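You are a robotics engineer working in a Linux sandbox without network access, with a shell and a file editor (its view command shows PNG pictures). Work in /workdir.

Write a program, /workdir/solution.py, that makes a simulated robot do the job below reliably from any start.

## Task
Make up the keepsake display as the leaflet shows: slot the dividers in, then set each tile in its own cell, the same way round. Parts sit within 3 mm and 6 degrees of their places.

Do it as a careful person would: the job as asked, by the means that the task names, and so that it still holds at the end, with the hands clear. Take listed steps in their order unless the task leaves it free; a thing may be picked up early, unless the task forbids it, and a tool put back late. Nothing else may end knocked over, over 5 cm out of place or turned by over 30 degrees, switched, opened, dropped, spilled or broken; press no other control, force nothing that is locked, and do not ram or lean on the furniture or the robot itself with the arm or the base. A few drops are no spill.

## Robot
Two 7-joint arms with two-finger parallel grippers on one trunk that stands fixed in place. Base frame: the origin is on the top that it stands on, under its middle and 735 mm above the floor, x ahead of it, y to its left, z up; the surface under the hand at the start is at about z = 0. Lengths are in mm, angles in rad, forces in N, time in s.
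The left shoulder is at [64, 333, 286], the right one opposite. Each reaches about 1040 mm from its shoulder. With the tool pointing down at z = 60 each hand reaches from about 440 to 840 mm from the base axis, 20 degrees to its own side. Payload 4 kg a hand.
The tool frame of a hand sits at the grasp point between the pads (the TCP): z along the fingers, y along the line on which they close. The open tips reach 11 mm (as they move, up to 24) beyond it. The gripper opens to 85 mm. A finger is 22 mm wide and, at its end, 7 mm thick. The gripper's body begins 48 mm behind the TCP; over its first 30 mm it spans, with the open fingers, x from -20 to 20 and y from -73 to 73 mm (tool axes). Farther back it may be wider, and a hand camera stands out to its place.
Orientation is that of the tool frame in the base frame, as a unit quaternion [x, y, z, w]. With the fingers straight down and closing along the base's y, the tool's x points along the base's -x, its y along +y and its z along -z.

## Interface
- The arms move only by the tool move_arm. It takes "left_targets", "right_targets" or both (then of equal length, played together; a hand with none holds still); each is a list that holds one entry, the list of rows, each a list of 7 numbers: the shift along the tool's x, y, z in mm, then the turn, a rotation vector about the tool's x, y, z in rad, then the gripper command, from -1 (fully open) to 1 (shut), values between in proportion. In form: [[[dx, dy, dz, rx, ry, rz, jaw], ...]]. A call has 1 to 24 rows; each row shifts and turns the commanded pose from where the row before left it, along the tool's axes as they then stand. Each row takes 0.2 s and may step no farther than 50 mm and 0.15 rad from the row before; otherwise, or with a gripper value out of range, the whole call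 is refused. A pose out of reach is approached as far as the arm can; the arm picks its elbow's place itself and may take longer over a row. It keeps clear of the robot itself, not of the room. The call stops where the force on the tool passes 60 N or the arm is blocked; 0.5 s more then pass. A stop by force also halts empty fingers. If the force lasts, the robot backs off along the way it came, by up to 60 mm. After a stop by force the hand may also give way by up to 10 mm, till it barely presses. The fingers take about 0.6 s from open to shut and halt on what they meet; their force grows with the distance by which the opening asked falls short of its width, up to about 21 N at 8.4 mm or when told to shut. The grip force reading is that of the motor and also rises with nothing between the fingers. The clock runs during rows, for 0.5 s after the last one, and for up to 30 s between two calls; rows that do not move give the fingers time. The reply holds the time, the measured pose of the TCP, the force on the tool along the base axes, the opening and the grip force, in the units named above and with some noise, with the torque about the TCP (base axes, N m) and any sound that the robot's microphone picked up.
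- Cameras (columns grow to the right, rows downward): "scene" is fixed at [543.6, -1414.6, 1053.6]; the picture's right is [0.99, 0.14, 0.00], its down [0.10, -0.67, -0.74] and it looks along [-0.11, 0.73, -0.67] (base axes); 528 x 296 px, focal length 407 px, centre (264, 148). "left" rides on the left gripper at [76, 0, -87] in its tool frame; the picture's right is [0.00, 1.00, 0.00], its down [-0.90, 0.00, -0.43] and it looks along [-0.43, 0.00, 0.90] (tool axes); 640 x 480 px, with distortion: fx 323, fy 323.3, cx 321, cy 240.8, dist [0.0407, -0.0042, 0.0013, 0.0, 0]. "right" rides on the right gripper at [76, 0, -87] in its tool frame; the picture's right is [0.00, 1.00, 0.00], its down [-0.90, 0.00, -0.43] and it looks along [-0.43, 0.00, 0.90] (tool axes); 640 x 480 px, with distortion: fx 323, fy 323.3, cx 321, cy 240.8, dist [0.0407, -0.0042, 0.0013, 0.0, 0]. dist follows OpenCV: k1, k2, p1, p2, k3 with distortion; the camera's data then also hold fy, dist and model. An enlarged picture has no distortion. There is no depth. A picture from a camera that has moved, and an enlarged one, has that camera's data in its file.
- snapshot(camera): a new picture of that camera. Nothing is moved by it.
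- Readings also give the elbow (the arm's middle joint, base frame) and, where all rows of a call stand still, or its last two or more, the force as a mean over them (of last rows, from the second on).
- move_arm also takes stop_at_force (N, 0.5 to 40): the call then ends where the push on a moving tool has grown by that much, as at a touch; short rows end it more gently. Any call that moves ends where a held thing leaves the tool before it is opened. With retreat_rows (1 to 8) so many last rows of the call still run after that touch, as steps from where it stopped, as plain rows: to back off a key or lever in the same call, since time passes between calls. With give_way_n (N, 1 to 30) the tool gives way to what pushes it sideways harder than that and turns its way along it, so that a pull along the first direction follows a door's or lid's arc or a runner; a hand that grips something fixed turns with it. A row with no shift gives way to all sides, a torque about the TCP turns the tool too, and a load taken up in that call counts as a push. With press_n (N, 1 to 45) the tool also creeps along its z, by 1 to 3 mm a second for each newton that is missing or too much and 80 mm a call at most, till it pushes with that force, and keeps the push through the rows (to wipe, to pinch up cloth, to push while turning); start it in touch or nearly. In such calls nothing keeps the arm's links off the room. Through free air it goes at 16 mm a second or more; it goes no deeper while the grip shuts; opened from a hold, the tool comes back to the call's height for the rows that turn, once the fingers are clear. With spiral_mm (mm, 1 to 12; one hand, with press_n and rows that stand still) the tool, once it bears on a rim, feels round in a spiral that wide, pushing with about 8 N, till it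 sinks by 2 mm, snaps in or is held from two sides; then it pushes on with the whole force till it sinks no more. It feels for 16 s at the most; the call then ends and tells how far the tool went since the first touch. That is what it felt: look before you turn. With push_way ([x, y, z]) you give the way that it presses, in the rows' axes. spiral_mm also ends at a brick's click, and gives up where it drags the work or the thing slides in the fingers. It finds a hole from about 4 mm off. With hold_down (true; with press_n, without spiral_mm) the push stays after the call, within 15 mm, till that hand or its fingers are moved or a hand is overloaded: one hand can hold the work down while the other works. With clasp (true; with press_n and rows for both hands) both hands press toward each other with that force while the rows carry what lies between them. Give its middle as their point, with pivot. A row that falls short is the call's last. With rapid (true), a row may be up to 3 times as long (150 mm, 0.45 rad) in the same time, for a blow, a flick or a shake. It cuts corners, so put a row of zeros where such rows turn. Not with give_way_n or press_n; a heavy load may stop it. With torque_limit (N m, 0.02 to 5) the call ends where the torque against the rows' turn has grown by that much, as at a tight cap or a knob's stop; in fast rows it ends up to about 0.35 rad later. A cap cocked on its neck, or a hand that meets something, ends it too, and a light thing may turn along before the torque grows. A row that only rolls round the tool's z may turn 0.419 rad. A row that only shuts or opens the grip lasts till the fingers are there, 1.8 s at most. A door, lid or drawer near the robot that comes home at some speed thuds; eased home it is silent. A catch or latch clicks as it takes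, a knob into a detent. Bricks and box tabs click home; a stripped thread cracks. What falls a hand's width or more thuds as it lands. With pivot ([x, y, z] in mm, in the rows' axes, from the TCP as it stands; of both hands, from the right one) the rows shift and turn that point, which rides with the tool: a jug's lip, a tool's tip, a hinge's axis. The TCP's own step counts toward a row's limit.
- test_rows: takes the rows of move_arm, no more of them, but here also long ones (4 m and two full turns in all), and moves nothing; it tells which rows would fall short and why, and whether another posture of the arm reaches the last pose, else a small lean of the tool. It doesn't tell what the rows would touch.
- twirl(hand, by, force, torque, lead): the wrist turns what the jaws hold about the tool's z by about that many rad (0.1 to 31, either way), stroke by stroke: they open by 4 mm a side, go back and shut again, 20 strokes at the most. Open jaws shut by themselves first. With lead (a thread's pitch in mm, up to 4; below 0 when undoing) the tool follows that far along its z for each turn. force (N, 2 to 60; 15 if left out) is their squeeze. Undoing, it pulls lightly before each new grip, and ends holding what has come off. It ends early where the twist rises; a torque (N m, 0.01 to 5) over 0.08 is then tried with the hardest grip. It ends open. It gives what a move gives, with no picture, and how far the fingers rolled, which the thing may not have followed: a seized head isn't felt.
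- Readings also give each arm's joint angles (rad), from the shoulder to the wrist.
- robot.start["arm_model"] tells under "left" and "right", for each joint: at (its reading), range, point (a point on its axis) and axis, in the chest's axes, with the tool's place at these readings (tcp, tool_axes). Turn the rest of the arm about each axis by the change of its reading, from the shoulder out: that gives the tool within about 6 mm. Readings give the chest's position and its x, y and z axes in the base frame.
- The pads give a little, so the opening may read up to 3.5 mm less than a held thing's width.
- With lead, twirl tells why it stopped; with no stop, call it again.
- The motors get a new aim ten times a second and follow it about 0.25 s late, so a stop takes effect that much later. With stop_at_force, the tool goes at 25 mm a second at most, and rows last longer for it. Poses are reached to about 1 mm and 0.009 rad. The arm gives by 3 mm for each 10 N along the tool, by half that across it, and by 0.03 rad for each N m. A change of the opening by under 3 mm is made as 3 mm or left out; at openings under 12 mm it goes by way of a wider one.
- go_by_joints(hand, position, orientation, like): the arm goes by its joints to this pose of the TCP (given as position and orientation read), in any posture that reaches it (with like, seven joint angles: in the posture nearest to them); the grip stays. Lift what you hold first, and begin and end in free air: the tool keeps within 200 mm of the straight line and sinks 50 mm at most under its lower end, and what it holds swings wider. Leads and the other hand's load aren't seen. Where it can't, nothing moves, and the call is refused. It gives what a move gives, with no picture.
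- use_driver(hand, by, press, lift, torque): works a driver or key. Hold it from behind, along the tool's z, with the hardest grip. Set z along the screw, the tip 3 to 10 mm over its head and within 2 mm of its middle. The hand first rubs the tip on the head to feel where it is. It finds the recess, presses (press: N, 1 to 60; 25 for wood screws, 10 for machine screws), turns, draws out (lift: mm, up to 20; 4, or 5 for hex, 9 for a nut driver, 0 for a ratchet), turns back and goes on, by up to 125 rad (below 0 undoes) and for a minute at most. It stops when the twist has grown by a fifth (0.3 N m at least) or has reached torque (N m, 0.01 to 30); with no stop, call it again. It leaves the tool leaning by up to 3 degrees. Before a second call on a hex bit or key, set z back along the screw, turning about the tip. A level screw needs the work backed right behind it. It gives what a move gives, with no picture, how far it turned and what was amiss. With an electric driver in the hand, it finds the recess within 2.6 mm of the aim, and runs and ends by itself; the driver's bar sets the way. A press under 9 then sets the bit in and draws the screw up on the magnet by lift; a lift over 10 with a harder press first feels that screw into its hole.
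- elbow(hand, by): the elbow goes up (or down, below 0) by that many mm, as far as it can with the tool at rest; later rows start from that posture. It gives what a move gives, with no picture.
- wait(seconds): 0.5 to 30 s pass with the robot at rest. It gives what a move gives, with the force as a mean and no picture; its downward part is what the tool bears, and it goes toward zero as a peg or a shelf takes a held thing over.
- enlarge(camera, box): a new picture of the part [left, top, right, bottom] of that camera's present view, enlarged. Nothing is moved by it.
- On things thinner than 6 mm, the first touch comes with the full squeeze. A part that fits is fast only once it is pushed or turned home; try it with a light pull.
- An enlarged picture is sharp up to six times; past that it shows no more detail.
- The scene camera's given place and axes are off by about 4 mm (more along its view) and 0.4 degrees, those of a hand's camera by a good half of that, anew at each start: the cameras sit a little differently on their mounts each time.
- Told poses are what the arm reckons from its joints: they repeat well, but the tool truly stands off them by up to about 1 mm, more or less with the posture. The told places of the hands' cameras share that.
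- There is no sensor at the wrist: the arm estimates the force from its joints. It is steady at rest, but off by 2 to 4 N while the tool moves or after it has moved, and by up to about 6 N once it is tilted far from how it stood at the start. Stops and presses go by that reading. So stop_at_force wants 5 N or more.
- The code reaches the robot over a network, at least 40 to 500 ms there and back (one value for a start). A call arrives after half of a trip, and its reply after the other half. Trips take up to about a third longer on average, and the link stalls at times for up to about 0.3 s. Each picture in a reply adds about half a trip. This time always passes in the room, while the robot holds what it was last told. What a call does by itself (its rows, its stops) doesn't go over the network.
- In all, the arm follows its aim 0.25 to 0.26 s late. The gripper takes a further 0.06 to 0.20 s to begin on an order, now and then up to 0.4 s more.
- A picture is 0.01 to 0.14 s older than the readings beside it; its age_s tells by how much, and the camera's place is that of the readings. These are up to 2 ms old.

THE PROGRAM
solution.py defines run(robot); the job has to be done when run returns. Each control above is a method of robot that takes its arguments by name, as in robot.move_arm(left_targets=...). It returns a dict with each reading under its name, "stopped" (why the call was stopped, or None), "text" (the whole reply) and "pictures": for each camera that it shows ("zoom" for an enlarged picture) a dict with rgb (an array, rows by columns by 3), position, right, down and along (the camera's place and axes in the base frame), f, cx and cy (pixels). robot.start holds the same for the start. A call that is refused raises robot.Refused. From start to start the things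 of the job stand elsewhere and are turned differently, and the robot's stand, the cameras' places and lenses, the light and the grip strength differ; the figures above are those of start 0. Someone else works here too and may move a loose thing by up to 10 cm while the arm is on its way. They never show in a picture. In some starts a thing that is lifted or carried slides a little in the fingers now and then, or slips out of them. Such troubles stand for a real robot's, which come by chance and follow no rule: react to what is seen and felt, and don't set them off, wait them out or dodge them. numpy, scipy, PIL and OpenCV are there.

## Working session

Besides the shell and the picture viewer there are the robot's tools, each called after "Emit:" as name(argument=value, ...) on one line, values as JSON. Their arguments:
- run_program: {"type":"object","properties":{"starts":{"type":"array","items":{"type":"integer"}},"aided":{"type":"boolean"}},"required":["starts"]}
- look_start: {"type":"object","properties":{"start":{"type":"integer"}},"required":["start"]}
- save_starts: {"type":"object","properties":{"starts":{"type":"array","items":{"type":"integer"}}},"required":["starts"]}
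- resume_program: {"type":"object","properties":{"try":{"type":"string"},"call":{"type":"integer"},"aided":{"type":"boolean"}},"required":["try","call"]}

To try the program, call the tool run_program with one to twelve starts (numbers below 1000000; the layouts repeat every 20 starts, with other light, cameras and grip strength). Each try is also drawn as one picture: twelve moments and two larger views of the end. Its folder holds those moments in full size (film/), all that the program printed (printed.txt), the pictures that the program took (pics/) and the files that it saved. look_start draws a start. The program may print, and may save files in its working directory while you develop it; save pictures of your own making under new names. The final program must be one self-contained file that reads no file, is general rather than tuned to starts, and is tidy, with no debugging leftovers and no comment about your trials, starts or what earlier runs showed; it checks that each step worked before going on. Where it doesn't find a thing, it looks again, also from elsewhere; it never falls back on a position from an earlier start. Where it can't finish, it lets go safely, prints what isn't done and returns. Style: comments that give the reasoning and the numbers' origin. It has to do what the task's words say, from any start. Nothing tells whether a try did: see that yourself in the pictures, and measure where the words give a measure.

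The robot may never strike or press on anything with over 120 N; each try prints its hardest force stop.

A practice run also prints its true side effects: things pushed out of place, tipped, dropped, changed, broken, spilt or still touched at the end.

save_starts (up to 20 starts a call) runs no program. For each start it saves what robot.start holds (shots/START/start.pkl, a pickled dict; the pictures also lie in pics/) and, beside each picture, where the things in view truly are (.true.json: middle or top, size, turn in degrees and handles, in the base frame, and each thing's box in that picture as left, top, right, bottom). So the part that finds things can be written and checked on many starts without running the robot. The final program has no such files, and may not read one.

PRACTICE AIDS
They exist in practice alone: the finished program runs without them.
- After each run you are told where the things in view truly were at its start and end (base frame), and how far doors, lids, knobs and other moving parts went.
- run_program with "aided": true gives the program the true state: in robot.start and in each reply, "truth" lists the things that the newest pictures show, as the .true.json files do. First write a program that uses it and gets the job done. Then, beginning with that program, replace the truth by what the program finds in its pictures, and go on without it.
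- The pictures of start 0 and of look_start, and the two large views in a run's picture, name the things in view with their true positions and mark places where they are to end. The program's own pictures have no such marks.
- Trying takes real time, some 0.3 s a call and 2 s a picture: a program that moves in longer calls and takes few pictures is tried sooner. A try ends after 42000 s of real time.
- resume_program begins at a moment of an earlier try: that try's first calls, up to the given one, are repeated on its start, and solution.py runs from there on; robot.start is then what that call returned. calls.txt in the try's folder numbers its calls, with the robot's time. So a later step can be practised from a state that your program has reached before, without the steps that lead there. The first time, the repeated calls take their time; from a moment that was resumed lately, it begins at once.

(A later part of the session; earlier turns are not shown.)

```bash
cd /workdir && cat src/e_kit.py
```

```text
# ---------------------------------------------------------------- the kit
# All sizes are those of the parts themselves, taken off close pictures of them (mm).

FRAME_HALF, INSIDE_HALF = np.array([102.0, 87.0]), np.array([93.0, 78.0])
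FRAME_HEIGHT, FRAME_DEPTH = 29.0, 24.0
BOARD_HALF, MAT_HEIGHT = np.array([420.0, 160.0]), 9.0      # the green board, which holds the frame in its middle
SLOT_X, SLOT_Y = 39.0, 30.0     # the slots' distances from the middle; the dividers' notches match them
PLATE = 10.0                    # thickness of a tile's plate
TALLEST = 50.0                  # no loose part stands higher over the table
RIM_CORNERS = np.c_[rectangle(*2 * FRAME_HALF), np.zeros(4)]
RIM, FOOT, LINE, TOP, STEM = range(5)   # tags of edges


def spans(half, gaps, clear):
    """The stretches of -half..half that keep `clear` away from each of the gaps."""
    ends = [-half, *[g + s * clear for g in sorted(gaps) for s in (-1, 1)], half]
    return list(zip(ends[::2], ends[1::2]))


class Cue:
    """A level patch of a thing (an outline, less a hole) that has one of these colours."""

    def __init__(self, colours, height, *rings):
        self.colours, self.height, self.patches = colours, height, [(1.0, rings)]

    def unlike(self, *rings, weight=1.0):
        """A patch beside it that hasn't. With a weight over 2, the edge of a large area of that colour scores nothing."""
        self.patches.append((-weight, rings))
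        return self

    def mask(self, yaw, pitch):
        """Weights on a grid, centred on the thing, that measure how well the cue is met."""
        half = int(max(np.linalg.norm(rings[0], axis=1).max() for _, rings in self.patches) / pitch) + 1
        turn, total = flat(0, 0, 0, yaw)[:2, :2].T / pitch, 0
        for sign, rings in self.patches:
            mask = np.zeros((2 * half + 1, 2 * half + 1), np.float32)
            cv2.fillPoly(mask, [np.round((ring @ turn + half) * 16).astype(np.int32) for ring in rings], 1.0, shift=4)
            total += sign * mask / mask.sum()
        return total


def frame_shape(dividers=()):
    """Origin in the middle of the rim's top, x along the long side, the name plate towards -y."""
    shape = Shape(4.0)
    for divider in dividers:
        for a, b in spans(divider.length / 2 - 6, (-divider.notch, divider.notch), 5):
            for y in (-divider.THICK / 2, divider.THICK / 2):
                shape.edge(*apply(divider.seat, [(a, y, 0), (b, y, 0)]), UP, UP, RIM)
    for side in (-1, 1):
        for out, along, slot, i in ((X_AXIS, Y_AXIS, SLOT_Y, 0), (Y_AXIS, X_AXIS, SLOT_X, 1)):
            stretches = spans(INSIDE_HALF[1 - i] - 2, (-slot, slot), 5)
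            if i == 1 and side < 0:
                stretches = [stretches[0], stretches[2]]    # the name plate lies between these
            for a, b in stretches:
                # The pale rim looks 0.2 mm broader than it is beside the dark inner wall.
                for distance in (FRAME_HALF[i] - 0.1, INSIDE_HALF[i] - 0.2):
                    shape.edge(side * distance * out + a * along, side * distance * out + b * along, UP, UP, RIM)
    return shape


BOARD_CUES = [Cue('mat', 0, rectangle(*2 * BOARD_HALF))]
FRAME_CUES = [Cue('brown pine black', -12, rectangle(*2 * FRAME_HALF)),
              Cue('mat', -FRAME_HEIGHT, rectangle(*2 * FRAME_HALF + 70), rectangle(*2 * FRAME_HALF + 16)),
              Cue('yellow', 0, rectangle(30, 6) + (0, 4 - FRAME_HALF[1]))]      # the brass name plate

# The leaflet leans back on its stand; its origin is the middle of its foot, y pointing behind it.
# It is known by the blank margin along its foot, the two corners there, and its paper higher up.
LEAFLET_HALF, LEAFLET_HEIGHT, LEAFLET_LEAN, LEAFLET_DEPTH = 210.0, 265.0, 0.53, 185.0
LEAFLET_CORNERS = [(x, z * LEAFLET_LEAN, z) for x in (-LEAFLET_HALF, LEAFLET_HALF) for z in (0, LEAFLET_HEIGHT)]
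LEAFLET_CUES = [Cue('white grey', 0, rectangle(2 * LEAFLET_HALF, 14) + (0, 9))
                .unlike(rectangle(2 * LEAFLET_HALF, 14) + (0, -9)),
                *[Cue('white grey', 8, rectangle(30, 12) + (side * (LEAFLET_HALF - 15), 12))
                  .unlike(rectangle(30, 12) + (side * (LEAFLET_HALF + 22), 12)) for side in (-1, 1)],
                Cue('white grey', 120, rectangle(2 * LEAFLET_HALF, 20) + (0, 120 * LEAFLET_LEAN))]


def leaflet_solids():
    """The leaflet with some room round it, and all that lies behind its stand, which backs on a wall."""
    face = unit((0, -1, LEAFLET_LEAN))
    return [Solid([face, X_AXIS, -X_AXIS, UP], [3, LEAFLET_HALF + 20, LEAFLET_HALF + 20, LEAFLET_HEIGHT + 3]),
            Solid([-Y_AXIS], [-LEAFLET_DEPTH])]


def frame_walls():
    return [Solid.box((*low, -FRAME_HEIGHT), (*high, 0)).placed(flat(0, 0, 0, yaw)) for yaw in (0, np.pi)
            for low, high in (((INSIDE_HALF[0], -FRAME_HALF[1]), FRAME_HALF),
                              ((-FRAME_HALF[0], INSIDE_HALF[1]), FRAME_HALF))]


def frame_brackets():
    """The low blocks on the board that hold the frame's corners."""
    return [Solid.box((-16, -16, 0), (16, 16, 6)).placed(pose((*corner, -FRAME_HEIGHT)))
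            for corner in rectangle(*2 * FRAME_HALF - 16)]


class Part:
    """What is known of a loose part's state."""

    turns, head = (0.0, np.pi), None    # unless it has a head, it may go in either way round

    def __init__(self, name):
        self.name, self.pose, self.seated = name, None, False
        self.clues = []                 # points round which it may lie, the likeliest last
        self.missed = []                # places where a close look didn't show it
        self.looked_from = []           # the headings of those looks, so that the next comes from elsewhere
        self.failed = []                # tool poses with which it could not be taken
        self.fallen = False             # it may lie any way up


class Divider(Part):
    """Origin in the middle of the top edge, x along it. It is the same from either end."""

    THICK, HEIGHT = 4.0, 24.0

    def __init__(self, name, length, notch, notched_on_top, seat):
        super().__init__(name)
        self.seat, self.length, self.notch, self.notched_on_top = seat, length, notch, notched_on_top
        self.depth = self.HEIGHT                                    # from the origin down to the underside
        self.grips = [(np.pi / 2, self.THICK, 0.0)]
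        self.tip_height = -14.0                                     # the pads cover 14 of the 24 mm
        half, t, h = length / 2, self.THICK / 2, self.HEIGHT
        self.solids = [Solid.box((-half, -t, -h), (half, t, 0))]
        self.boxes, self.colours = [((-half, -t, -h), (half, t, 0))], ('pine brown', 'pine')
        self.lookalikes = [np.eye(4), pose((0, 0, -h), (np.pi, 0, 0))]
        # It comes standing in two pairs of blocks.
        self.holders = [Solid.box((x - 6, -8.5, -h), (x + 6, 8.5, -12)) for x in (-63, 63)]
        self.corners = np.array([(x, y, z) for x in (-half, half) for y in (-t, t) for z in (-h, 0)])
        self.cues = [Cue('thin pine white', 0, rectangle(length, 4)).unlike(rectangle(length, 50), rectangle(length, 30)),
                     *[Cue('thin pine white', 0, rectangle(16, 4) + (side * (half - 8), 0))
                       .unlike(rectangle(12, 4) + (side * (half + 8), 0)) for side in (-1, 1)]]
        shape = self.shape = Shape(3.0)
        notches = (-notch, notch)
        mouth, floor = (0, -12.2) if notched_on_top else (-h, -11.8)
        for side in (-1, 1):
            y, face = side * t, side * Y_AXIS
            for a, b in spans(half - 1, notches if notched_on_top else (), 4.5):
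                shape.edge((a, y, 0), (b, y, 0), UP, face, RIM)
            for a, b in spans(half - 1, () if notched_on_top else notches, 4.5):
                shape.edge((a, y, -h), (b, y, -h), -UP, face, FOOT)
            for end in (-1, 1):
                shape.edge((end * half, y, -1), (end * half, y, 1 - h), face, end * X_AXIS, STEM, count=10)
            for x in notches:
                for wall in (-2.25, 2.25):
                    shape.edge((x + wall, y, mouth + np.sign(floor - mouth) * 4), (x + wall, y, floor),
                               face, face, STEM, count=3)
        for end in (-1, 1):
            # The ends are short, yet they alone fix the divider's place along itself: so, several points.
            shape.edge((end * half, -0.6, 0), (end * half, 0.6, 0), UP, end * X_AXIS, TOP, count=5)
            for x in notches if notched_on_top else ():
                shape.edge((x + end * 3.7, -0.6, 0), (x + end * 3.7, 0.6, 0), UP, UP, TOP, count=2)


class Tile(Part):
    """Origin in the middle of the plate's top, y towards the head of its keepsake."""

    depth = PLATE

    def __init__(self, name, size, outline, height, grips):
        super().__init__(name)
        self.size, self.outline, self.height = np.array(size, float), np.array(outline, float), height
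        self.grips = grips      # heading of the jaws' line, the keepsake's width along it, and its middle
        self.tip_height = height - 16.0
        plate = rectangle(*size)
        self.solids = [Solid.box((*plate[0], -PLATE), (*plate[2], 0)), Solid.prism(outline, 0, height)]
        self.boxes = [((*plate[0], -PLATE), (*plate[2], 0)),
                      ((*0.85 * self.outline.min(0), 0), (*0.85 * self.outline.max(0), height))]
        self.lookalikes = [side @ flat(0, 0, 0, quarter * np.pi / 2) for quarter in range(4)
                           for side in (np.eye(4), pose((0, 0, -PLATE), (np.pi, 0, 0)))]
        self.corners = np.vstack([np.c_[plate, [z] * 4] for z in (-PLATE, 0)]
                                 + [np.c_[outline, [height] * len(outline)]])
        self.shape = Shape(2.5)
        self.shape.loop(plate, 0, RIM, walled=True)
        self.shape.loop(plate, -PLATE, FOOT, -UP, walled=True)
        self.shape.bodies.append((self.solids[1].placed(np.eye(4), 0.7), [RIM, FOOT, LINE]))

    def coloured(self, plate, top):
        self.colours = plate, top + ' brown pine'       # most keepsakes have bare wooden sides
        self.cues = [Cue(plate, 0, rectangle(*self.size), self.outline), Cue(top, self.height, 0.85 * self.outline)]
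        # A pale plate doesn't stand out from the table; then the keepsake has to.
        if 'pine' in plate:
            self.cues[1].unlike(2.1 * self.outline, 1.45 * self.outline, weight=4)
        else:
            self.cues[0].unlike(rectangle(*self.size + 24), rectangle(*self.size + 6))
        return self

    def lined(self):
        """It has a white line painted round its plate."""
        self.shape.loop(rectangle(*self.size * 0.9 + (-0.2, 0.15)), 0, LINE, painted=True)
        return self

    def topped(self, *outlines):
        """These edges show on top of its keepsake."""
        for outline in outlines:
            self.shape.loop(np.array(outline, float), self.height, TOP)
        return self

    def headed(self, colour, spots, height=None):
        """It has a right way round: these spots have this colour, and those opposite them haven't."""
        self.head, self.turns = (colour, np.c_[spots, [height or self.height] * len(spots)]), (0.0,)
        return self


def all_round(width):
    return [(heading, width, 0.0) for heading in np.arange(8) * np.pi / 8]


def rays(angles, lengths):
    return np.c_[np.cos(angles), np.sin(angles)] * np.reshape(lengths, (-1, 1))


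def make_kit():
    """The dividers and tiles in the leaflet's order, each with its seat in the frame's axes."""
    dividers = [Divider('long divider', 192, SLOT_X, True, flat(0, y, 0, 0)) for y in (SLOT_Y, -SLOT_Y)]
    dividers += [Divider('short divider', 162, SLOT_Y, False, flat(x, 0, 0, np.pi / 2)) for x in (-SLOT_X, SLOT_X)]

    points = np.pi / 2 + np.arange(10) * np.pi / 5
    star = rays(points, [15.0, 8.4] * 5)
    house = [(-11, -14), (11, -14), (11, 3), (0, 15), (-11, 3)]
    lobe = [(11.5, -1.3), (13.3, 1.7), (13.7, 4.3), (13.2, 7), (11.5, 9.6), (9, 11.2), (6.2, 11.6), (3.5, 11)]
    heart = [(0, -13), *lobe, (0, 8.5), *[(-x, y) for x, y in lobe[::-1]]]
    petals = rays(np.add.outer(np.arange(7) * 2 * np.pi / 7, (0.74, 0.84, 0.94)).ravel(), 12.8)
    across, along = 0.0, np.pi / 2
    # The rows of the leaflet's plan "from above", from the back of the frame to its name plate.
    rows = [
        [Tile('cotton reel', (50, 44), circle(12), 28, all_round(24))
         .coloured('yellow', 'pine').lined().topped(circle(12)),
         Tile('house', (72, 44), house, 24, [(across, 22, 0), (along, 29, 0.5)])
         .coloured('green', 'white pine red').lined().topped(house).headed('red', [(0, -8), (0, -10), (0, -12)]),
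         Tile('thimble', (50, 44), circle(9.5), 26, all_round(19))
         .coloured('purple', 'grey white black').lined()],
        # A star is held by one point against the two opposite ones, a heart by its point against its lobes.
        [Tile('star', (50, 54), star, 24, [(a, 27.1, 1.4) for a in points[::2]])
         .coloured('blue sky', 'yellow').lined().topped(star).headed('yellow', 0.75 * star[::2]),
         Tile('photo', (72, 54), rectangle(46, 34), 24, [(along, 34, 0), (across, 46, 0)])
         .coloured('white pine', 'sky blue').topped(rectangle(42, 30), rectangle(45.5, 33.6))
         .headed('sky', [(x, y) for x in range(-18, 19, 6) for y in (11, 13)]),
         Tile('heart', (50, 54), heart, 24, [(along, 24.6, -0.7), (across, 27.4, 0)])
         .coloured('white', 'red').topped(heart).headed('red', [(-9.5, 7), (-7, 9), (7, 9), (9.5, 7)])],
        [Tile('rose', (50, 44), circle(14), 23, all_round(24))
         .coloured('pink', 'grey white').lined().headed('grey', petals, 19),
         Tile('toy block', (72, 44), rectangle(24, 24), 24, [(across, 24, 0), (along, 24, 0)])
         .coloured('red', 'pine white blue sky').lined().topped(rectangle(18, 18), circle(4.8, 12)),
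         Tile('cork', (50, 44), circle(12), 29, all_round(24))
         .coloured('teal', 'brown pine').lined()]]
    # Each cell is 2 mm larger than its tile, and the dividers between them are 4 mm thick.
    for row, y in zip(rows, (55, 0, -55)):
        for tile, x in zip(row, (-67, 0, 67)):
            tile.seat = flat(x, y, PLATE - FRAME_DEPTH, 0)
    return dividers, [tile for row in rows for tile in row]


def tip_reach(opening):
    """How far the finger tips stand beyond the TCP. They swing on links of 57 mm: 11 mm open, 24 mm shut."""
    return 23.6 - 57.0 + np.sqrt(57.0 ** 2 - (opening / 2 - 6.5) ** 2)


def finger_solids(opening):
    """Pads, the links behind them and the palm, in the tool's frame (outlines as the other hand's camera sees them)."""
    inner, tip = opening / 2, tip_reach(opening)
    knuckle = (63 + 0.15 * inner, -68 - 0.56 * inner)
    links = [([(inner, tip), (inner + 7.5, tip), (inner + 15, tip - 30), (inner, tip - 38)], 11),
             ([(inner + 3, tip - 36), (inner + 32, tip - 55), knuckle, (55, -100), (20, -100)], 14),
             ([(inner + 1, tip - 42), (inner + 15, tip - 42), (22, -90), (5, -90)], 20)]
    side_on = pose(turn=np.array([Y_AXIS, UP, X_AXIS]).T)
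    return [Solid.box((-22, -40, -100), (22, 40, -70)), Solid.box((-45, -45, -300), (45, 45, -100)),
            *[Solid.prism(outline, -half, half).placed(flat(0, 0, 0, yaw) @ side_on)
              for outline, half in links for yaw in (0, np.pi)]]


MAST = Solid([unit((1, 0, 0.22)), Y_AXIS, -Y_AXIS], [50, 50, 50])    # the robot's own, leaning back from the origin
COLUMN = Solid.prism(circle(60), -300, 160)                 # the foot and upper part of an arm, round its shoulder
CAMERA_BODY = Solid.box((-19, -19, -36), (19, 19, 2))       # in the camera's own frame
```

```bash
cd /workdir && cat src/f_find.py src/g_plan.py
```

```text
# ---------------------------------------------------------------- finding things by their colours

# Colours in linear light, a white plate being 1, and how much glare each surface throws (measured in pictures).
PALETTE = {'mat': (0.082, 0.205, 0.143, 0.01), 'pine': (0.80, 0.63, 0.39, 0.04), 'brown': (0.32, 0.18, 0.09, 0.03),
           'white': (0.95, 0.95, 0.92, 0.1), 'grey': (0.28, 0.27, 0.25, 0.05), 'black': (0.04, 0.04, 0.04, 0.02),
           'yellow': (0.86, 0.67, 0.08, 0.2), 'green': (0.11, 0.31, 0.08, 0.1), 'blue': (0.07, 0.18, 0.42, 0.12),
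           'purple': (0.21, 0.11, 0.38, 0.12), 'pink': (0.68, 0.22, 0.31, 0.1), 'red': (0.55, 0.07, 0.07, 0.08),
           'teal': (0.08, 0.37, 0.33, 0.12), 'sky': (0.35, 0.62, 0.95, 0.2)}
BINS = 32


def colour_bin(light):
    """Where colours fall in a table that is even to the eye and reaches to twice a white plate's brightness."""
    steps = (BINS * np.clip(light / 2, 0, 0.999) ** (1 / GAMMA)).astype(int)
    return steps @ (BINS * BINS, BINS, 1)


def colour_table():
    """For each bin, the chance of each colour of the palette: counted from draws of shade, glare and cast."""
    random, count, counts = np.random.default_rng(0), 40000, []
    for name, (*colour, glare) in PALETTE.items():
        shade = random.lognormal(-0.05, 0.32, (count, 1))
        shine = glare * random.exponential(1, (count, 1)) ** 2 / 2
        hits = np.bincount(colour_bin((shade * colour + shine) * random.lognormal(0, 0.06, (count, 3))), None, BINS ** 3)
        common = 4 if name in ('mat', 'pine') else 1
        counts.append(common / count * gaussian_filter(hits.reshape(BINS, BINS, BINS).astype(float), 0.6).ravel())
    return dict(zip(PALETTE, (counts / (np.sum(counts, 0) + 5e-5)).astype(np.float32)))


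CHANCES = colour_table()


def balance_of(light, otherwise=None):
    """The gains that undo a picture's exposure and cast, judged by the green mat if enough of that is in it."""
    pixels = light[::2, ::2].reshape(-1, 3)
    red, green, blue = pixels.T
    mat = pixels[(green > 1.5 * red) & (green > 1.1 * blue) & (green < 2.3 * blue) & (green > 4)]
    if len(mat) > len(pixels) * (0.005 if otherwise is None else 0.1):
        return PALETTE['mat'][:3] / np.median(mat, 0)
    return np.full(3, 0.5 / np.median(green)) if otherwise is None else otherwise


class Chart:
    """What several pictures show of an area, laid out as seen from straight above."""

    def __init__(self, views, middle, half, pitch):
        self.views, self.middle, self.pitch, self.layers = views, middle, pitch, {}
        x, y = np.meshgrid(*[np.arange(-extent, extent, pitch) for extent in half])
        self.places = apply(middle, np.dstack([x, y, 0 * x]))[..., :2]

    def layer(self, colours, z):
        """The chance that each place, at this height, has one of the colours."""
        z = round(z / 4) * 4
        if z not in self.layers:
            points = np.dstack([self.places, np.full(self.places.shape[:2], z)])
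            # Steep views count most: in them, things hide less of each other and heights matter less.
            self.layers[z] = [(colour_bin(view.colours(points, True) * view.balance),
                               view.shows(points) * unit(view.eye - points)[..., 2] ** 4) for view in self.views]
        table = sum(CHANCES[colour] for colour in colours.split() if colour != 'thin')
        seen = sum(weight for _, weight in self.layers[z]) + 0.01
        chance = (sum(table[bins] * weight for bins, weight in self.layers[z]) / seen).astype(np.float32)
        if 'thin' in colours:       # only streaks narrower than 20 mm count, and they are broadened a little
            streaks = cv2.morphologyEx(chance, cv2.MORPH_TOPHAT, np.ones((round(20 / self.pitch),) * 2))
            chance = cv2.dilate(streaks, np.ones((3, 3)))
        return chance

    def find(self, cues, z, yaws, apart=35.0, count=3):
        """The likeliest level poses, at height z, of a thing that meets all these cues: a list of (score, pose)."""
        layers = [self.layer(cue.colours, z + cue.height) for cue in cues]
        scores = [np.prod([np.maximum(cv2.filter2D(layer, -1, cue.mask(yaw, self.pitch)), 0)
                           for cue, layer in zip(cues, layers)], 0) for yaw in yaws]
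        best, which, found = np.max(scores, 0) ** (1 / len(cues)), np.argmax(scores, 0), []
        for _ in range(count):
            at = np.unravel_index(best.argmax(), best.shape)
            found.append((float(best[at]), flat(*self.places[at], z, yaw_of(self.middle) + yaws[which[at]])))
            best[np.linalg.norm(self.places - self.places[at], axis=2) < apart] = -1
        return found


def turns(step, span=180):
    """Yaws in steps of so many degrees."""
    return np.radians(np.arange(0, span, step))


HALF_TURN = flat(0, 0, 0, np.pi)


def way_round(head, T, views):
    """Above 0 if a thing's head is where pose T has it, below 0 if it is opposite."""
    colour, spots = head
    hue = lambda light: unit(np.maximum(light, 1e-3) ** (1 / GAMMA))
    here, opposite, votes = apply(T, spots), apply(T @ HALF_TURN, spots), [np.zeros(1)]
    for view in views:
        seen = hue(view.colours(np.stack([here, opposite]), True) * view.balance)
        miss = np.linalg.norm(seen - hue(np.array(PALETTE[colour][:3])), axis=2)
        votes.append((miss[1] - miss[0])[view.shows(here) & view.shows(opposite)])
    return np.concatenate(votes).mean()


def slid_along(part, fitted, views):
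    """A fit, or a better one further along a divider: its long edges match wherever its ends are taken to be."""
    if isinstance(part, Tile):
        return fitted
    best = max((fit(part.shape, fitted[0] @ pose((x, 0, 0)), views, freedom(3, 0.5, 0.002, 0.005), 7)
                for x in range(-40, 41, 8)), key=support_of)
    return best if best[1] > fitted[1] + 0.04 else fitted


def measure_tile(tile, view):
    """A tile's pose in one close view, from a rough place. Returns it with the share of edges borne out.

    It may lie on the table or the mat, or lean on the mat's edge or on anything that it has fallen on,
    and its plate is nearly square: so the fit starts from many poses that all look alike from the camera.
    """
    z = tile.pose[2, 3]
    _, rough = Chart([view], at_height(tile.pose, 0), (60, 60), 1.5).find(tile.cues, z, turns(5))[0]
    spread, best = freedom(2.5, 3, 0.08, 0.07), (0.0, tile.pose)
    # The colours can put it off by a few mm, and then the fit may catch on the wrong one of two parallel edges.
    for guess in (rough, *[rough @ pose((0, side, 0)) for side in (-6, 6)], tile.pose):
        for tilt, heights in ((0.0, (10, 19, 26, 48)), (0.22, (15, 26)), (0.45, (20, 34))):
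            seeds = [pose(view.eye + (guess[:3, 3] - view.eye) * (view.eye[2] - height) / (view.eye[2] - z),
                          tilt * np.array([np.cos(axis), np.sin(axis), 0])) @ flat(0, 0, 0, yaw_of(guess) + quarter)
                     for height in heights for axis in np.arange(8 if tilt else 1) * np.pi / 4
                     for quarter in (0, np.pi / 2)]
            found = sorted((search(tile.shape, seed, [view], spread, 7) for seed in seeds), key=lambda f: -f[1])
            for T, _ in found[:2]:
                for turn in (np.eye(4), HALF_TURN) if tile.head else (np.eye(4),):
                    fitted, support = fit(tile.shape, T @ turn, [view], spread / 2, 4)
                    best = max(best, (support, fitted), key=lambda f: f[0])
            if best[0] > 0.7:
                return best[::-1]
    return best[::-1]


# ---------------------------------------------------------------- finding a part that lies any way up

class Cover:
    """Scores poses of a part by the area that they cover in some pictures: plus if it has its colours, else minus."""

    def __init__(self, part, views, near, frame, others):
        self.views, self.maps = views, []
        low, high = np.array(part.boxes[0])
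        self.middle, self.half = (low + high) / 2, (high - low) / 2
        self.corners = part.corners - self.middle
        self.levers = np.sqrt(self.half @ self.half - self.half ** 2)       # its reach from each of its axes
        # Patches strewn evenly over its boxes: each has a place, and a normal as long as its area.
        patches = [self.strew(*np.array(box) - self.middle, 120 // (1 + 2 * i)) for i, box in enumerate(part.boxes)]
        self.points, self.normals = map(np.vstack, zip(*patches))
        self.box = np.concatenate([[i] * len(points) for i, (points, _) in enumerate(patches)])
        mat = apply(frame, [(x, y, -FRAME_HEIGHT) for x in np.linspace(-1, 1, 30) * BOARD_HALF[0]
                            for y in np.linspace(-1, 1, 12) * BOARD_HALF[1]])
        box = apply(frame, np.vstack([1.05 * RIM_CORNERS, 1.05 * RIM_CORNERS - FRAME_HEIGHT * UP]))
        for view in views:
            bins = colour_bin(view.light * view.balance)
            # The table's and the frame's colours count neither way, and no area much broader than the part counts.
            on_mat = view.area_of(mat)
            worth = {'pine': 0.3 + 0.7 * on_mat, 'brown': 0.3 + 0.7 * (on_mat & ~view.area_of(box))}
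            broad = np.ones((round((2.6 * np.sort(self.half)[1] + 15) / view.pixel_size(near)),) * 2)
            body, top = [sum(cv2.morphologyEx(CHANCES[name][bins], cv2.MORPH_TOPHAT, broad) * worth.get(name, 1)
                             for name in set(names.split())) for names in part.colours]
            # A plate and its keepsake may hide each other, and known things may hide both: that counts neither way.
            gain = 1.5 * np.dstack([np.maximum(body, top / 3), np.maximum(top, body / 3)]) - 0.5
            for corners in others:
                gain[view.area_of(corners)] = 0
            self.maps.append(gain.astype(np.float32))

    def strew(self, low, high, count):
        areas = np.prod(high - low) / (high - low)
        share, *shares = qmc.Halton(4, scramble=False).random(count).T
        face = np.searchsorted(np.cumsum([*areas, *areas]) / (2 * areas.sum()), share)
        normals = np.vstack([np.eye(3), -np.eye(3)])[face]
        shares = np.where(normals == 0, np.transpose(shares), normals > 0)
        return low + shares * (high - low), normals * 2 * areas.sum() / count

    def tally(self, places, axes):
        """For each pose, the gain summed over the area that it shows in a picture, and that area."""
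        points = (places[:, None] + self.points @ axes.transpose(0, 2, 1)).astype(np.float32)
        # Faces that are turned down lie in deep shade, where colours tell little.
        lit, total, area = np.clip(0.6 + axes[:, 2] @ unit(self.normals).T, 0.15, 1) / len(self.views), 0, 0
        for view, gain in zip(self.views, self.maps):
            areas = lit * np.maximum(np.einsum('nj,njk->nk', unit(view.eye - places), axes) @ self.normals.T, 0)
            gains = cv2.remap(gain, view.project(points).astype(np.float32), None, cv2.INTER_LINEAR)
            total += (areas * np.where(self.box, gains[..., 1], gains[..., 0])).sum(1)
            area += areas.sum(1)
        return total, area

    def score(self, places, axes):
        # It can neither sink into the table nor hang over the tallest thing on it.
        lowest = (places[:, 2:] + axes[:, 2] @ self.corners.T).min(1)
        return self.tally(places, axes)[0] - 100 * np.abs(lowest - np.clip(lowest, 0, TALLEST))

    def likeness(self, T):
        """The mean gain of one pose: 1 at best, and about 0 where only the table or the frame shows."""
        return np.divide(*self.tally(apply(T, self.middle)[None], T[None, :3, :3]))[0]

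    def best(self, near, reach):
        """The best pose round this point: many random ones climb, and the worse drop out."""
        places = RANDOM.uniform((*near[:2] - reach, 5), (*near[:2] + reach, 60), (200, 150, 3))
        colour = sum(cv2.remap(cv2.blur(gain[..., 0], (int(14 / view.pixel_size(near)) + 1,) * 2),
                               view.project(places).astype(np.float32), None, cv2.INTER_LINEAR)
                     for view, gain in zip(self.views, self.maps))
        places = np.repeat(places.reshape(-1, 3)[np.argsort(-colour.ravel())[:500]], 16, 0)
        # A long thing lies with its length about level.
        squat = self.half[0] < 2 * self.half[1]
        angles = RANDOM.uniform(-np.pi, np.pi, (len(places), 4)) * (1, 0.08, 1, squat)
        axes = (Rotation.from_euler('ZYX', angles[:, :3]) * Rotation.from_rotvec(angles[:, 3:] * UP)).as_matrix()
        scores = self.score(places, axes)
        for kept, step in zip(np.geomspace(200, 16, 14).astype(int), np.geomspace(6, 0.8, 14)):
            best, tries = np.argsort(-scores)[:kept], 2400 // kept
            jolts = step * RANDOM.standard_normal((2, kept * tries, 3))
            jolts[:, ::tries] = 0
            places = np.repeat(places[best], tries, 0) + jolts[0]
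            axes = np.repeat(axes[best], tries, 0) @ Rotation.from_rotvec(jolts[1] / self.levers).as_matrix()
            scores = self.score(places, axes)
            best = scores.reshape(kept, tries).argmax(1) + tries * np.arange(kept)
            places, axes, scores = places[best], axes[best], scores[best]
        return pose(places[scores.argmax()], axes[scores.argmax()]) @ pose(-self.middle)


def measure_fallen(part, views, cover, guess):
    """The best pose that the edges suggest near the guess or its lookalikes, and the share of edges borne out."""
    turn, best = 3 / np.abs(part.corners).max(), (-np.inf, guess, 0.0)
    covered = lambda T: cover.score(apply(T, cover.middle)[None], T[None, :3, :3])[0]
    most = max(covered(guess), 100)

    def fitted(T):
        T, support = fit(part.shape, T, views, freedom(2.5, 2.5, 0.12, turn), 7)
        # Upside down, a part shows so few edges that they are easily borne out; it has to earn that pose.
        return support + 0.3 * covered(T) / most - 0.2 * min(T[2, 2], 0) ** 4, T, support

    # The colours may leave its lean 20 degrees off, further than a fit reaches: so it starts from all round.
    for count in range(25):
        jolt = min(count, 5) / 5 * RANDOM.standard_normal((2, 3))
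        start = guess @ pose(cover.middle + 3 * jolt[0], 8 * jolt[1] / cover.levers) @ pose(-cover.middle)
        seeds = [start @ other for other in part.lookalikes if apply(start @ other, part.corners)[:, 2].min() > -12]
        if seeds:
            best = max(best, fitted(max(map(fitted, seeds), key=first_item)[1]), key=first_item)
        if count >= 2 and best[2] > 0.75:
            break
    return slid_along(part, best[1:], views)


def notch_contrast(divider, T, views):
    """How far the places of notches in the top edge, by pose T, stand out from the wood on both sides of them."""
    spots = np.array([(x, 0, z) for x in (-divider.notch, divider.notch) for z in range(-8, 1, 2)])
    points, found = apply(T, spots + np.multiply.outer((-8, 0, 8), X_AXIS)[:, None]), [np.zeros(1)]
    for view in views:
        left, notch, right = np.log(view.colours(points, True) + 1)
        contrast = np.minimum(np.linalg.norm(notch - left, axis=1), np.linalg.norm(notch - right, axis=1))
        found.append(contrast[view.shows(points).all(0)])
    return np.concatenate(found).mean()


def oriented(part, T, views):
    """Pose T itself if the part's head or notches show where T has them, else its twin.

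    Notches show only in views from the side.
    """
    if isinstance(part, Tile):
        return T if part.head is None or way_round(part.head, T, views) >= 0 else T @ HALF_TURN
    # An upper edge leads in contrast by about 1 if it is notched; notches underneath may not show at all.
    twin = T @ part.lookalikes[1]
    on_top = notch_contrast(part, T, views) - notch_contrast(part, twin, views) > 0.35 * T[2, 2]
    return T if on_top == part.notched_on_top else twin


# ---------------------------------------------------------------- choosing poses

STAND_OFF = 45.0    # from this far back the hand takes a last look at a part


def hand_balls(T, opening):
    """Balls (centre, radius) that stand for the hand at this pose."""
    inner, tip = opening / 2, tip_reach(opening)
    finger = [(x, inner + 4, tip - z, 4) for x in (-7, 0, 7) for z in (4, 12)]
    finger += [(0, inner + 8, tip - 24, 8), (0, inner + 12, tip - 48, 15), (0, 48, -62, 24)]
    balls = [(x, side * y, z, r) for x, y, z, r in finger for side in (-1, 1)]
    balls += [(0, 0, -90, 45), (84, 0, -102, 34), (45, 0, -125, 30), (0, 0, -170, 48), (45, 0, -190, 42),
              (0, 0, -250, 52), (0, 0, -315, 60)]
    balls = np.array(balls, float)
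    return np.c_[apply(T, balls[:, :3]), balls[:, 3]]


def room_to(balls, solids):
    return min([((balls[:, :3] @ s.normals.T - s.offsets).max(1) - balls[:, 3]).min() for s in solids], default=np.inf)


def clearance(T, opening, solids):
    """The least room between the hand at T and these solids."""
    return room_to(hand_balls(T, opening), solids)


def room_between(balls, others):
    return (np.linalg.norm(balls[:, None, :3] - others[:, :3], axis=2) - balls[:, 3:] - others[:, 3]).min()


def crowding(room, wanted):
    """A cost for having less room than wanted; inf for a touch."""
    return np.inf if room < 0.5 else 2.0 * max(0.0, 1 - room / wanted) ** 2


INSERT, SET_DOWN, HAND_OVER = range(3)      # what a grip is good for


class Grip:
    """A way to take a part. `touch` is the tool's frame, set where the pads touch, in the part's frame."""

    PAD_MIDDLE = 8.0        # the pads' patch of touch lies about this far behind the tips

    def __init__(self, purpose, cost, touch, width, roll=0.0, spare=16.0, otherwise=None):
        self.purpose, self.cost, self.width = purpose, cost, width
        self.opening = min(width + spare + 30 * abs(roll), OPEN)
        self.tool = backed(touch, tip_reach(width) - self.PAD_MIDDLE)
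        # A part that is taken askew about the tool's x is set straight by the closing pads.
        self.askew = backed(touch @ pose(turn=(roll, 0, 0)), tip_reach(width) - self.PAD_MIDDLE)
        self.otherwise = otherwise      # the grip that it turns into if the part gives way and the jaws close on


def grips_of(part):
    """The grips from above, with which a part can go into the frame."""
    is_tile = isinstance(part, Tile)
    leans = np.radians([0, -5, 5, -10, 10, -15, 15] + [-20, 20, -26, 26] * is_tile)
    rolls = np.radians([0, -8, 8, -16, 16] if is_tile else [0, -15, 15, -30, 30])
    grips = []
    for rank, (heading, width, middle) in enumerate(part.grips):
        # Jaws square to the plate leave the fingers most room in the cell; of two grips, the first is the surer.
        odd = 0.15 * abs(np.sin(2 * heading)) + 0.2 * rank * (len(part.grips) == 2)
        place = (middle * np.cos(heading), middle * np.sin(heading), part.tip_height + Grip.PAD_MIDDLE)
        grips += [Grip(INSERT, odd + (lean / 0.35) ** 2 + abs(roll) / 0.2, downward(*place, heading + side, lean),
                       width, roll)
                  for side in (-np.pi / 2, np.pi / 2) for lean in leans for roll in rolls]
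    return grips


def fallen_tile_grips(tile):
    """The pads take the plate by its edges, 12 mm from the one towards the hand. The less they lean, the better."""
    grips = []
    for quarter, lean in itertools.product(range(4), np.radians([*range(-140, -20, 10), *range(30, 150, 10)])):
        length, width = np.roll(tile.size, quarter)
        touch = pose((np.sign(lean) * (12 - length / 2), 0, -PLATE / 2)) @ downward(0, 0, 0, 0, lean)
        grips.append(Grip(SET_DOWN, lean ** 2, flat(0, 0, 0, quarter * np.pi / 2) @ touch, width, spare=9))
    return grips


def fallen_divider_grips(divider):
    """One that stands, be it upside down, is taken by its faces, and one that lies by its edges."""
    T = divider.pose
    upper = divider.lookalikes[int(T[2, 2] < 0)]
    grips = [Grip(SET_DOWN, abs(roll), upper @ downward(x, 0, divider.tip_height + Grip.PAD_MIDDLE, flip),
                  divider.THICK, roll)
             for x in (0, -30, 30) for flip in (0, np.pi) for roll in np.radians([0, -15, 15, -30, 30])]
    if abs(T[2, 2]) > np.cos(0.55):
        return grips
    # The fingers come straight down till just over the lowest corner, and leave the middle to the other hand.
    for x, side, flip in itertools.product(np.arange(40, divider.length / 2 - 10, 10), (-1, 1), (0, np.pi)):
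        section = apply(T, divider.corners * (0, 1, 1) + (side * x, 0, 0))
        tips = max(section[:, 2].min(), MAT_HEIGHT) + 0.6
        touch = downward(*section.mean(0)[:2], tips + Grip.PAD_MIDDLE, np.arctan2(T[1, 0], T[0, 0]) + flip)
        # If it lies aslant by more than about 25 degrees, the pads stand it up instead.
        stood_up = Grip(SET_DOWN, 0, upper @ downward(side * x, 0, 0.6 - divider.HEIGHT + Grip.PAD_MIDDLE, flip),
                        divider.THICK)
        grips.append(Grip(HAND_OVER, x / 100, inv(T) @ touch, np.ptp(section @ touch[:3, 1]), spare=9,
                          otherwise=stood_up))
    return grips


def best_grip(hand, part, grips, targets, solids, limit):
    """The cheapest grip with which this hand takes the part and can bring it to one of the targets: (cost, grip)."""
    best = (limit, None)
    for grip in sorted(grips, key=lambda grip: grip.cost):
        pick = part.pose @ grip.askew
        repeats = sum(gap(pick, T)[0] < 6 and abs(pick[:3, 1] @ T[:3, 1]) > 0.97 for T in part.failed)
        cost = grip.cost + 2 * tilt_of(pick) ** 4 + repeats
        if cost < best[0]:
            cost += hand.chain.strain(pick)
        if cost < best[0]:
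            room = min(clearance(pick, grip.opening, solids), clearance(backed(pick, STAND_OFF), OPEN, solids))
            cost += crowding(room, 6.0) + hand.chain.strain(shifted(pick, (0, 0, 60))) / 2
        for target in targets:
            if cost < best[0]:
                best = min(best, (cost + hand.chain.strain(target @ grip.tool), grip), key=first_item)
    return best


def tipped(held, share):
    """A held part's lean from upright: none at share 0, and at 1 so much that the fingers point straight down."""
    return pose(turn=share * turn_between(inv(held)[:3, 2], -UP))
```

```bash
cd /workdir && sed -n 1,340p src/h_job.py
```

```text
# ---------------------------------------------------------------- the job

HIGH = 360.0        # from here the fingers clear the leaflet
# Where a hand waits, near its own shoulder and out of the other's way: radius, bearing, height.
PARKED = {'left': (280, np.radians(-40), 340), 'right': (400, np.radians(-50), 320)}
# Places to look down on, along and across the board. The first four show all of it and the table round it.
LOOKOUTS = ((0, 0), (-270, 0), (310, 0), (150, -150), (200, 90), (-150, -150), (420, -130), (0, -220), (-60, 90))
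CLEAR_SIGHT = unit((0, -0.15, 1))       # in a hand camera's axes: the part of its picture that the fingers leave free


def aimed(hand, eye, point, heading):
    """The tool pose that has its camera at `eye` and the point in the clear upper part of its picture."""
    T = downward(0, 0, 0, heading)
    sight = (T @ hand.camera)[:3, :3] @ CLEAR_SIGHT
    T = pose(turn=turn_between(sight, unit(point - eye))) @ T
    return shifted(T, eye - apply(T, hand.camera[:3, 3]))


def apart(A, B):
    return np.linalg.norm((A - B)[:2, 3])


class Job:
    def __init__(self, robot):
        self.robot = robot
        self.left, self.right = self.hands = Hand(robot, 'left'), Hand(robot, 'right')
        self.dividers, self.tiles = make_kit()
        self.parts = self.dividers + self.tiles
        self.frame, self.frame_shape, self.leaflet = None, frame_shape(), None
        self.scenery = []       # the leaflet, the wall and the mast
        self.holders = []       # the blocks that the dividers came in

    def other(self, hand):
        return self.left if hand is self.right else self.right

    def nearer(self, point):
        return min(self.hands, key=lambda hand: np.linalg.norm(point - hand.chain.shoulder))

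    def solids(self, but=None):
        """Everything known that stands on the table."""
        found = [*self.scenery, *self.holders, *[COLUMN.placed(pose(hand.chain.shoulder)) for hand in self.hands]]
        if self.frame is not None:
            found += [solid.placed(self.frame) for solid in frame_walls() + frame_brackets()]
        for part in self.parts:
            if part is not but and part.pose is not None:
                found += [solid.placed(part.pose) for solid in part.solids]
        return found

    # ------------------------------------------------------------ getting about

    def travel(self, hand, goal, load=None, opening=None):
        """Up, across and down to the goal, low but over everything. `load`: a held thing's corners, tool frame."""
        balls = hand_balls(np.eye(4), hand.opening)
        lowest = balls[:, :3] if load is None else np.vstack([balls[:, :3], load])
        way = hand.path([at_height(goal, hand.aim[2, 3])], 45.0)
        tops = [apply(part.pose, part.corners)[:, 2].max() for part in self.parts if part.pose is not None]
        needed = max([TALLEST, *tops]) + 14 + max(T[2, 3] - apply(T, lowest)[:, 2].min() for T in [hand.aim, *way])
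        while self.scenery and needed < HIGH - 30 and min(
                clearance(at_height(T, needed), OPEN, self.scenery[:1]) for T in way[:-1] or way) < 5:
            needed += 30
        goals = [at_height(hand.aim, needed)] if hand.aim[2, 3] < needed - 1 else []
        goals += [at_height(goal, needed)] if goal[2, 3] < needed - 1 else []
        other = self.other(hand).body()
        postures = [hand.chain.solve(T) for T in hand.path([*goals, goal], 45.0)[::-3]]
        if any(joints is not None and room_between(hand.body(joints), other) < 30 for joints in postures):
            self.park(self.other(hand))
        if not hand.move(*goals, goal, opening=opening):
            raise Trouble(f'the {hand.side} hand did not arrive ({hand.stopped})')

    def park(self, hand):
        radius, bearing, z = PARKED[hand.side]
        x, y = hand.chain.shoulder[:2] + radius * np.array([np.cos(bearing), np.sin(bearing)])
        goal = downward(x, y, z, bearing + np.pi)
        if gap(goal, hand.now)[0] > 10:
            hand.move(at_height(hand.aim, max(hand.aim[2, 3], 200)), opening=OPEN)
            if self.room_to_swing(hand, goal) < 10 or not hand.swing(goal):
                hand.move(at_height(hand.aim, z), goal)

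    def room_to_swing(self, hand, goal, other_joints=None):
        """The least room that the arm has while its joints turn evenly to the goal."""
        joints = hand.chain.solve(goal)
        if joints is None:
            return -np.inf
        solids, other = [Solid([UP], [TALLEST]), *self.scenery], self.other(hand).body(other_joints)
        bodies = [hand.body(between) for between in np.linspace(hand.joints, joints, 7)[1:]]
        return min(min(room_to(balls, solids), room_between(balls, other)) for balls in bodies)

    def straighten(self, hand):
        """In straight moves the elbow drifts aside; the plans are made for an elbow that is up."""
        if abs(hand.joints[2]) > 0.35:
            hand.move(at_height(hand.aim, max(hand.aim[2, 3], 160)))
            hand.swing(hand.aim)

    def viewpoint(self, hand, point, height=175.0, avoid_yaws=()):
        """A tool pose from which the hand's camera sees this point from above, clear of the fingers."""
        best, solids = (np.inf, None), self.solids()
        options = [(abs(lean) * 2 + (off - 55) / 150 + 3 * sum(abs(wrap(yaw - y)) < 1.0 for y in avoid_yaws),
                    yaw, off, lean) for yaw in np.arange(12) * np.pi / 6 for off in (55, 100, 145)
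                   for lean in (0, -0.25, 0.25) if abs(np.arctan2(off, height) + lean - 0.35) < 0.42]
        for cost, yaw, off, lean in sorted(options):
            if cost >= best[0]:
                break
            T = downward(0, 0, 0, yaw, lean)
            eye = point + (-off * np.cos(yaw), -off * np.sin(yaw), height)
            T = shifted(T, eye - apply(T, hand.camera[:3, 3]))
            cost += hand.chain.strain(T) + 0.1 * abs(wrap(yaw_of(T @ inv(hand.aim))))
            if cost < best[0]:
                cost += crowding(clearance(T, OPEN, solids), 25.0)
            if cost < best[0]:
                best = (cost, T)
        if best[1] is None:
            raise Trouble(f'the {hand.side} hand cannot look at {np.round(point)}')
        return best[1]

    def overlook(self, point, height=430.0):
        """A wide view of this point of the table from high above it, by the nearer hand."""
        hand = self.nearer(point)
        point, best = np.array([*point[:2], 0.0]), (np.inf, None)
        out = point[:2] - hand.chain.shoulder[:2]
        for reach in np.clip(np.linalg.norm(out), 330, 560) - np.array([0, 60, 120]):
            eye = np.array([*hand.chain.shoulder[:2] + reach * unit(out), height])
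            for heading in np.arange(12) * np.pi / 6:
                T = aimed(hand, eye, point, heading)
                cost = (hand.chain.strain(T) + 0.1 * abs(wrap(yaw_of(T @ inv(hand.aim))))
                        + np.linalg.norm(eye[:2] - point[:2]) / 200 + crowding(clearance(T, OPEN, self.solids()), 30))
                best = min(best, (cost, T), key=first_item)
        if best[1] is not None:
            self.straighten(hand)
            self.travel(hand, best[1], opening=OPEN)
        return hand.picture()

    # ------------------------------------------------------------ finding things

    def find_frame(self):
        """Find the board from afar, then the frame and the leaflet from above it."""
        views = [View(self.robot.snapshot(camera='scene')['pictures']['scene'])]
        reach = Chart(views + [hand.picture() for hand in self.hands], pose((400, 0, 0)), (900, 1100), 12)
        _, board = reach.find(BOARD_CUES, MAT_HEIGHT, turns(6))[0]
        for count, place in enumerate(LOOKOUTS):
            views.append(self.overlook(apply(board, (*place, 0))))
            score, frame = Chart(views[1:], board, (400, 300), 4).find(
                FRAME_CUES, MAT_HEIGHT + FRAME_HEIGHT, turns(3, 360))[0]
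            if score > 0.55:
                # The leaflet faces the frame from behind it. It scores 0.7 if both ends of its foot show, else 0.5.
                behind = Chart(views[1:], frame @ pose((0, 220, 0)), (450, 260), 4)
                score, leaflet = behind.find(LEAFLET_CUES, 0, turns(2, 60) - np.pi / 6)[0]
                if score > (0.6 if count < 4 else 0.4):
                    self.frame, self.leaflet = frame, leaflet
                    self.scenery = [*[solid.placed(leaflet) for solid in leaflet_solids()], MAST]
                    return
        raise Trouble('the frame and the leaflet were not found')

    def round_the_frame(self, hand):
        """Sets of three views of the frame, each from other sides, for as long as they are asked for."""
        yaws = []
        for height in (200.0, 230.0, 185.0):
            views = []
            for _ in range(3):
                T = self.viewpoint(hand, self.frame[:3, 3], height, yaws[-2:])
                yaws.append(hand.polar(T)[3])
                self.travel(hand, T, opening=OPEN)
                views.append(hand.picture(apply(self.frame, RIM_CORNERS), 12))
            yield views

    def calibrate(self, hand):
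        """Views from three sides give both the frame's pose and the camera's true seat."""
        for views in self.round_the_frame(hand):
            frame, mount, support = fit_with_mount(self.frame_shape, self.frame, views)
            if support > 0.7:
                self.frame, hand.frame, hand.mount = frame, frame, mount
                return
        raise Trouble('the frame could not be measured')

    def survey(self, wanted, near=None):
        """Look over the table, first round the point `near`, till the wanted parts are found."""
        places = [apply(self.frame, (*place, 0)) for place in LOOKOUTS]
        if near is not None:
            places = [near, *sorted(places, key=lambda place: np.linalg.norm(place - near))]
        views = []
        for place in places:
            views.append(self.overlook(place))
            views[-1].blockers += [self.scenery[0], *[wall.placed(self.frame, 2) for wall in frame_walls()]]
            # A fair likeness counts only once so much has been seen that no better one is to be expected.
            if near is not None or len(views) >= 4:
                self.spot_parts(views, 0.35 if len(views) >= 4 else 0.55)
                if all(part.pose is not None for part in wanted):
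                    return

    def spot_parts(self, views, least):
        """Note where the loose parts show. No two share a place; those that have stayed and the likest come first."""
        chart, found = Chart(views, self.frame, BOARD_HALF + (200, 240), 3), []
        for part in self.parts:
            if not part.seated:
                is_tile = isinstance(part, Tile)
                # A tile's plate has its top 10 mm over the table or 19 mm, on the mat.
                z, step, floor = (16, 10, least) if is_tile else (MAT_HEIGHT + part.depth, 2, 0.55)
                for score, T in chart.find(part.cues, z, turns(step)):
                    stays = part.pose is not None and apart(T, part.pose) < 20 and score > 0.35
                    if stays or score > (floor if part.pose is None else 0.55):
                        found.append((score + 0.3 * stays, part, T))
        noted = []
        for _, part, T in sorted(found, key=lambda option: -option[0]):
            taken = [other.pose for other in self.parts if other is not part and other.pose is not None]
            refuted = sum(apart(T, place) < 20 for place in part.missed) > 2
            if part not in noted and not refuted and all(apart(T, place) > 25 for place in taken):
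                part.pose = T
                noted.append(part)

    def see_frame(self, view, frame, doubt):
        """The frame's pose in this one view, from a guess that is good to `doubt` mm unless it has been nudged."""
        found, support = polish(self.frame_shape, frame, [view], freedom(doubt, doubt / 2, 0.001, doubt / 200))
        moved, better = fit(self.frame_shape, frame, [view], freedom(2.5, doubt / 2, 0.001, 0.01), 6)
        return moved if better > support + 0.1 else found

    def keepsakes(self, but=None):
        return [tile.solids[1].placed(tile.pose, 0.7) for tile in self.tiles if tile is not but and tile.pose is not None]

    def look_at(self, hand, part, points, margin):
        """A view of the points that knows which other keepsakes stand in the way of the part."""
        return hand.picture(points, margin).behind(self.keepsakes(part))

    def walls(self, frame, but=None):
        """The frame's walls and the dividers that are in."""
        return ([wall.placed(frame, -0.3) for wall in frame_walls()]
                + [d.solids[0].placed(frame @ d.seat) for d in self.dividers if d.seated and d is not but])

    def look_closely(self, hand, part, T, height, margin):
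        """A view of the part at T from another side than the last two."""
        self.straighten(hand)
        corners = apply(T, part.corners)
        tool = self.viewpoint(hand, np.array([*corners.mean(0)[:2], T[2, 3]]), height, part.looked_from[-2:])
        part.looked_from.append(hand.polar(tool)[3])
        self.travel(hand, tool, opening=OPEN)
        return self.look_at(hand, part, corners, margin).behind(self.walls(hand.frame, part))

    def measure(self, hand, part):
        """Look at an upright part from close by and note its pose. Returns the view."""
        view = self.look_closely(hand, part, part.pose, 175.0, 28)
        if isinstance(part, Tile):
            seen, support = measure_tile(part, view)
        else:
            seen, support = slid_along(part, fit(part.shape, part.pose, [view], freedom(4, 0.5, 0.002, 0.03), 9), [view])
        if support < 0.55:
            part.missed.append(part.pose)
            raise Lost(f'the {part.name} is not where it was seen')
        part.pose = oriented(part, seen, [view]) if part.head else seen
        return view

    def hunt(self, part, near):
        """Look from several sides for a part that lies any way up round this point. Returns the close views."""
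        others = [apply(other.pose, other.corners) for other in self.parts if other.pose is not None]
        others.append(apply(self.leaflet, LEAFLET_CORNERS))
        hand, near = self.nearer(near), near * (1, 1, 0)
        views = [self.overlook(near + side * 70 * self.frame[:3, 0]) for side in (-1, 1)]
        guess = Cover(part, views, near, self.frame, others).best(near, 170)
        for _ in range(3):
            middle = apply(guess, part.corners).mean(0)
            views.append(self.look_closely(hand, part, guess, 210.0, 40))
            cover = Cover(part, views, middle, self.frame, others)
            guess = cover.best(middle, 70)
        close = views[2:]
        seen, support = measure_fallen(part, close, cover, guess)
        # The frame and the leaflet have edges enough to bear out half of a part's, but they lack its colours.
        if support < 0.5 or support + cover.likeness(seen) < 0.75:
            raise Lost(f'the {part.name} does not show round there')
        part.pose = oriented(part, seen, close)
        return close

    # ------------------------------------------------------------ taking a part

    def seats(self, frame, part):
        return [frame @ part.seat @ flat(0, 0, 0, turn) for turn in part.turns]

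    def sits(self, frame, part, T):
        """Whether a part at T is in its place, by a closer measure than the 3 mm and 6 degrees that are asked."""
        for seat in self.seats(frame, part):
            off = inv(seat) @ T
            off[2, 3] = max(off[2, 3], 0.0)     # it can't be lower than the floor, whatever a picture says
            furthest = np.linalg.norm(apply(off, part.corners) - part.corners, axis=1).max()
            if np.linalg.norm(off[:3, 3]) < 2.7 and furthest < 3.5 and np.linalg.norm(rotvec(off)) < 0.09:
                return True
        return False

    def in_the_way(self, part):
        """What the fingers must keep off as they take this part or set it down, the table and the mat included."""
        mat = Solid.box((*-BOARD_HALF, -FRAME_HEIGHT - MAT_HEIGHT), (*BOARD_HALF, -FRAME_HEIGHT - 1))
        return [Solid([UP], [0.0]), mat.placed(self.frame), *self.solids(part)]

    def plan(self, part, preferred=None):
        """The hand and the grip with which to take a part. Without a grip, it is the nearer hand."""
        solids = self.in_the_way(part) + [part.solids[0].placed(part.pose)] * isinstance(part, Tile)

        def ways():
            yield grips_of(part), lambda hand: self.seats(hand.frame, part), 8.0
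            # If no one grip does for both ends of the way, the part will be set down and taken anew.
            places = self.free_places(part)[:40]
            yield grips_of(part), lambda hand: places, 12.0
            if part.pose[2, 2] < np.cos(0.3):
                fallen = fallen_tile_grips if isinstance(part, Tile) else fallen_divider_grips
                yield fallen(part), lambda hand: [part.pose], 16.0

        for grips, targets, limit in ways():
            options = []
            for hand in self.hands:
                cost, grip = best_grip(hand, part, grips, targets(hand), solids, limit)
                options += [(cost - 2 * (hand is preferred), hand, grip)] * (grip is not None)
            if options:
                return min(options, key=first_item)[1:]
        return self.nearer(part.pose[:3, 3]), None

    def free_places(self, part):
        """Poses in which the part could stand on the bare mat, roomy ones near the frame first."""
        solids, places = self.solids(part), []
        underside = part.corners[part.corners[:, 2] == -part.depth]
        points = np.vstack([np.linspace(a, b, 7) for a in underside for b in underside])
        for u, v, turn in itertools.product(range(-360, 361, 40), range(-120, 121, 40), range(0, 360, 45)):
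            T = flat(u, v, part.depth - FRAME_HEIGHT, np.radians(turn))
            spread = np.abs(apply(T, points)[:, :2])
            if (spread < BOARD_HALF - 8).all() and (spread > FRAME_HALF + 30).any(1).all():
                room = room_to(np.c_[apply(self.frame @ T, points), [0] * len(points)], solids)
                if room > 15:
                    cost = np.hypot(u, v) + 40 * abs(wrap(np.radians(turn))) + 8 * max(0, 35 - room)
                    places.append((cost, self.frame @ T))
        return [T for _, T in sorted(places, key=first_item)]

    def take(self, hand, part, grip, views):
        """Take the part that these views have shown, and lift it off. Returns the grip that came of it."""
        part.failed.append(part.pose @ grip.askew)      # till it is up
        self.straighten(hand)
        self.travel(hand, backed(part.pose @ grip.askew, STAND_OFF), opening=OPEN)
        last = self.look_at(hand, part, apply(part.pose, part.corners), 20).behind(self.walls(hand.frame, part))
        spread = freedom(3, 2, 0.08, 0.05) if isinstance(part, Tile) else freedom(3, 0.5, 0.002, 0.03)
        seen, support = fit(part.shape, part.pose, [last], spread / 2, 4)
        if support < 0.45 or gap(seen, part.pose)[0] > 3.5:
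            raise Lost(f'the {part.name} has moved')
        part.pose, _ = polish(part.shape, seen, [*views, last], spread)
        if part.head and grip.purpose == INSERT and oriented(part, part.pose, [*views, last]) is not part.pose:
            raise Trouble(f'it is not clear which way round the {part.name} lies')
```

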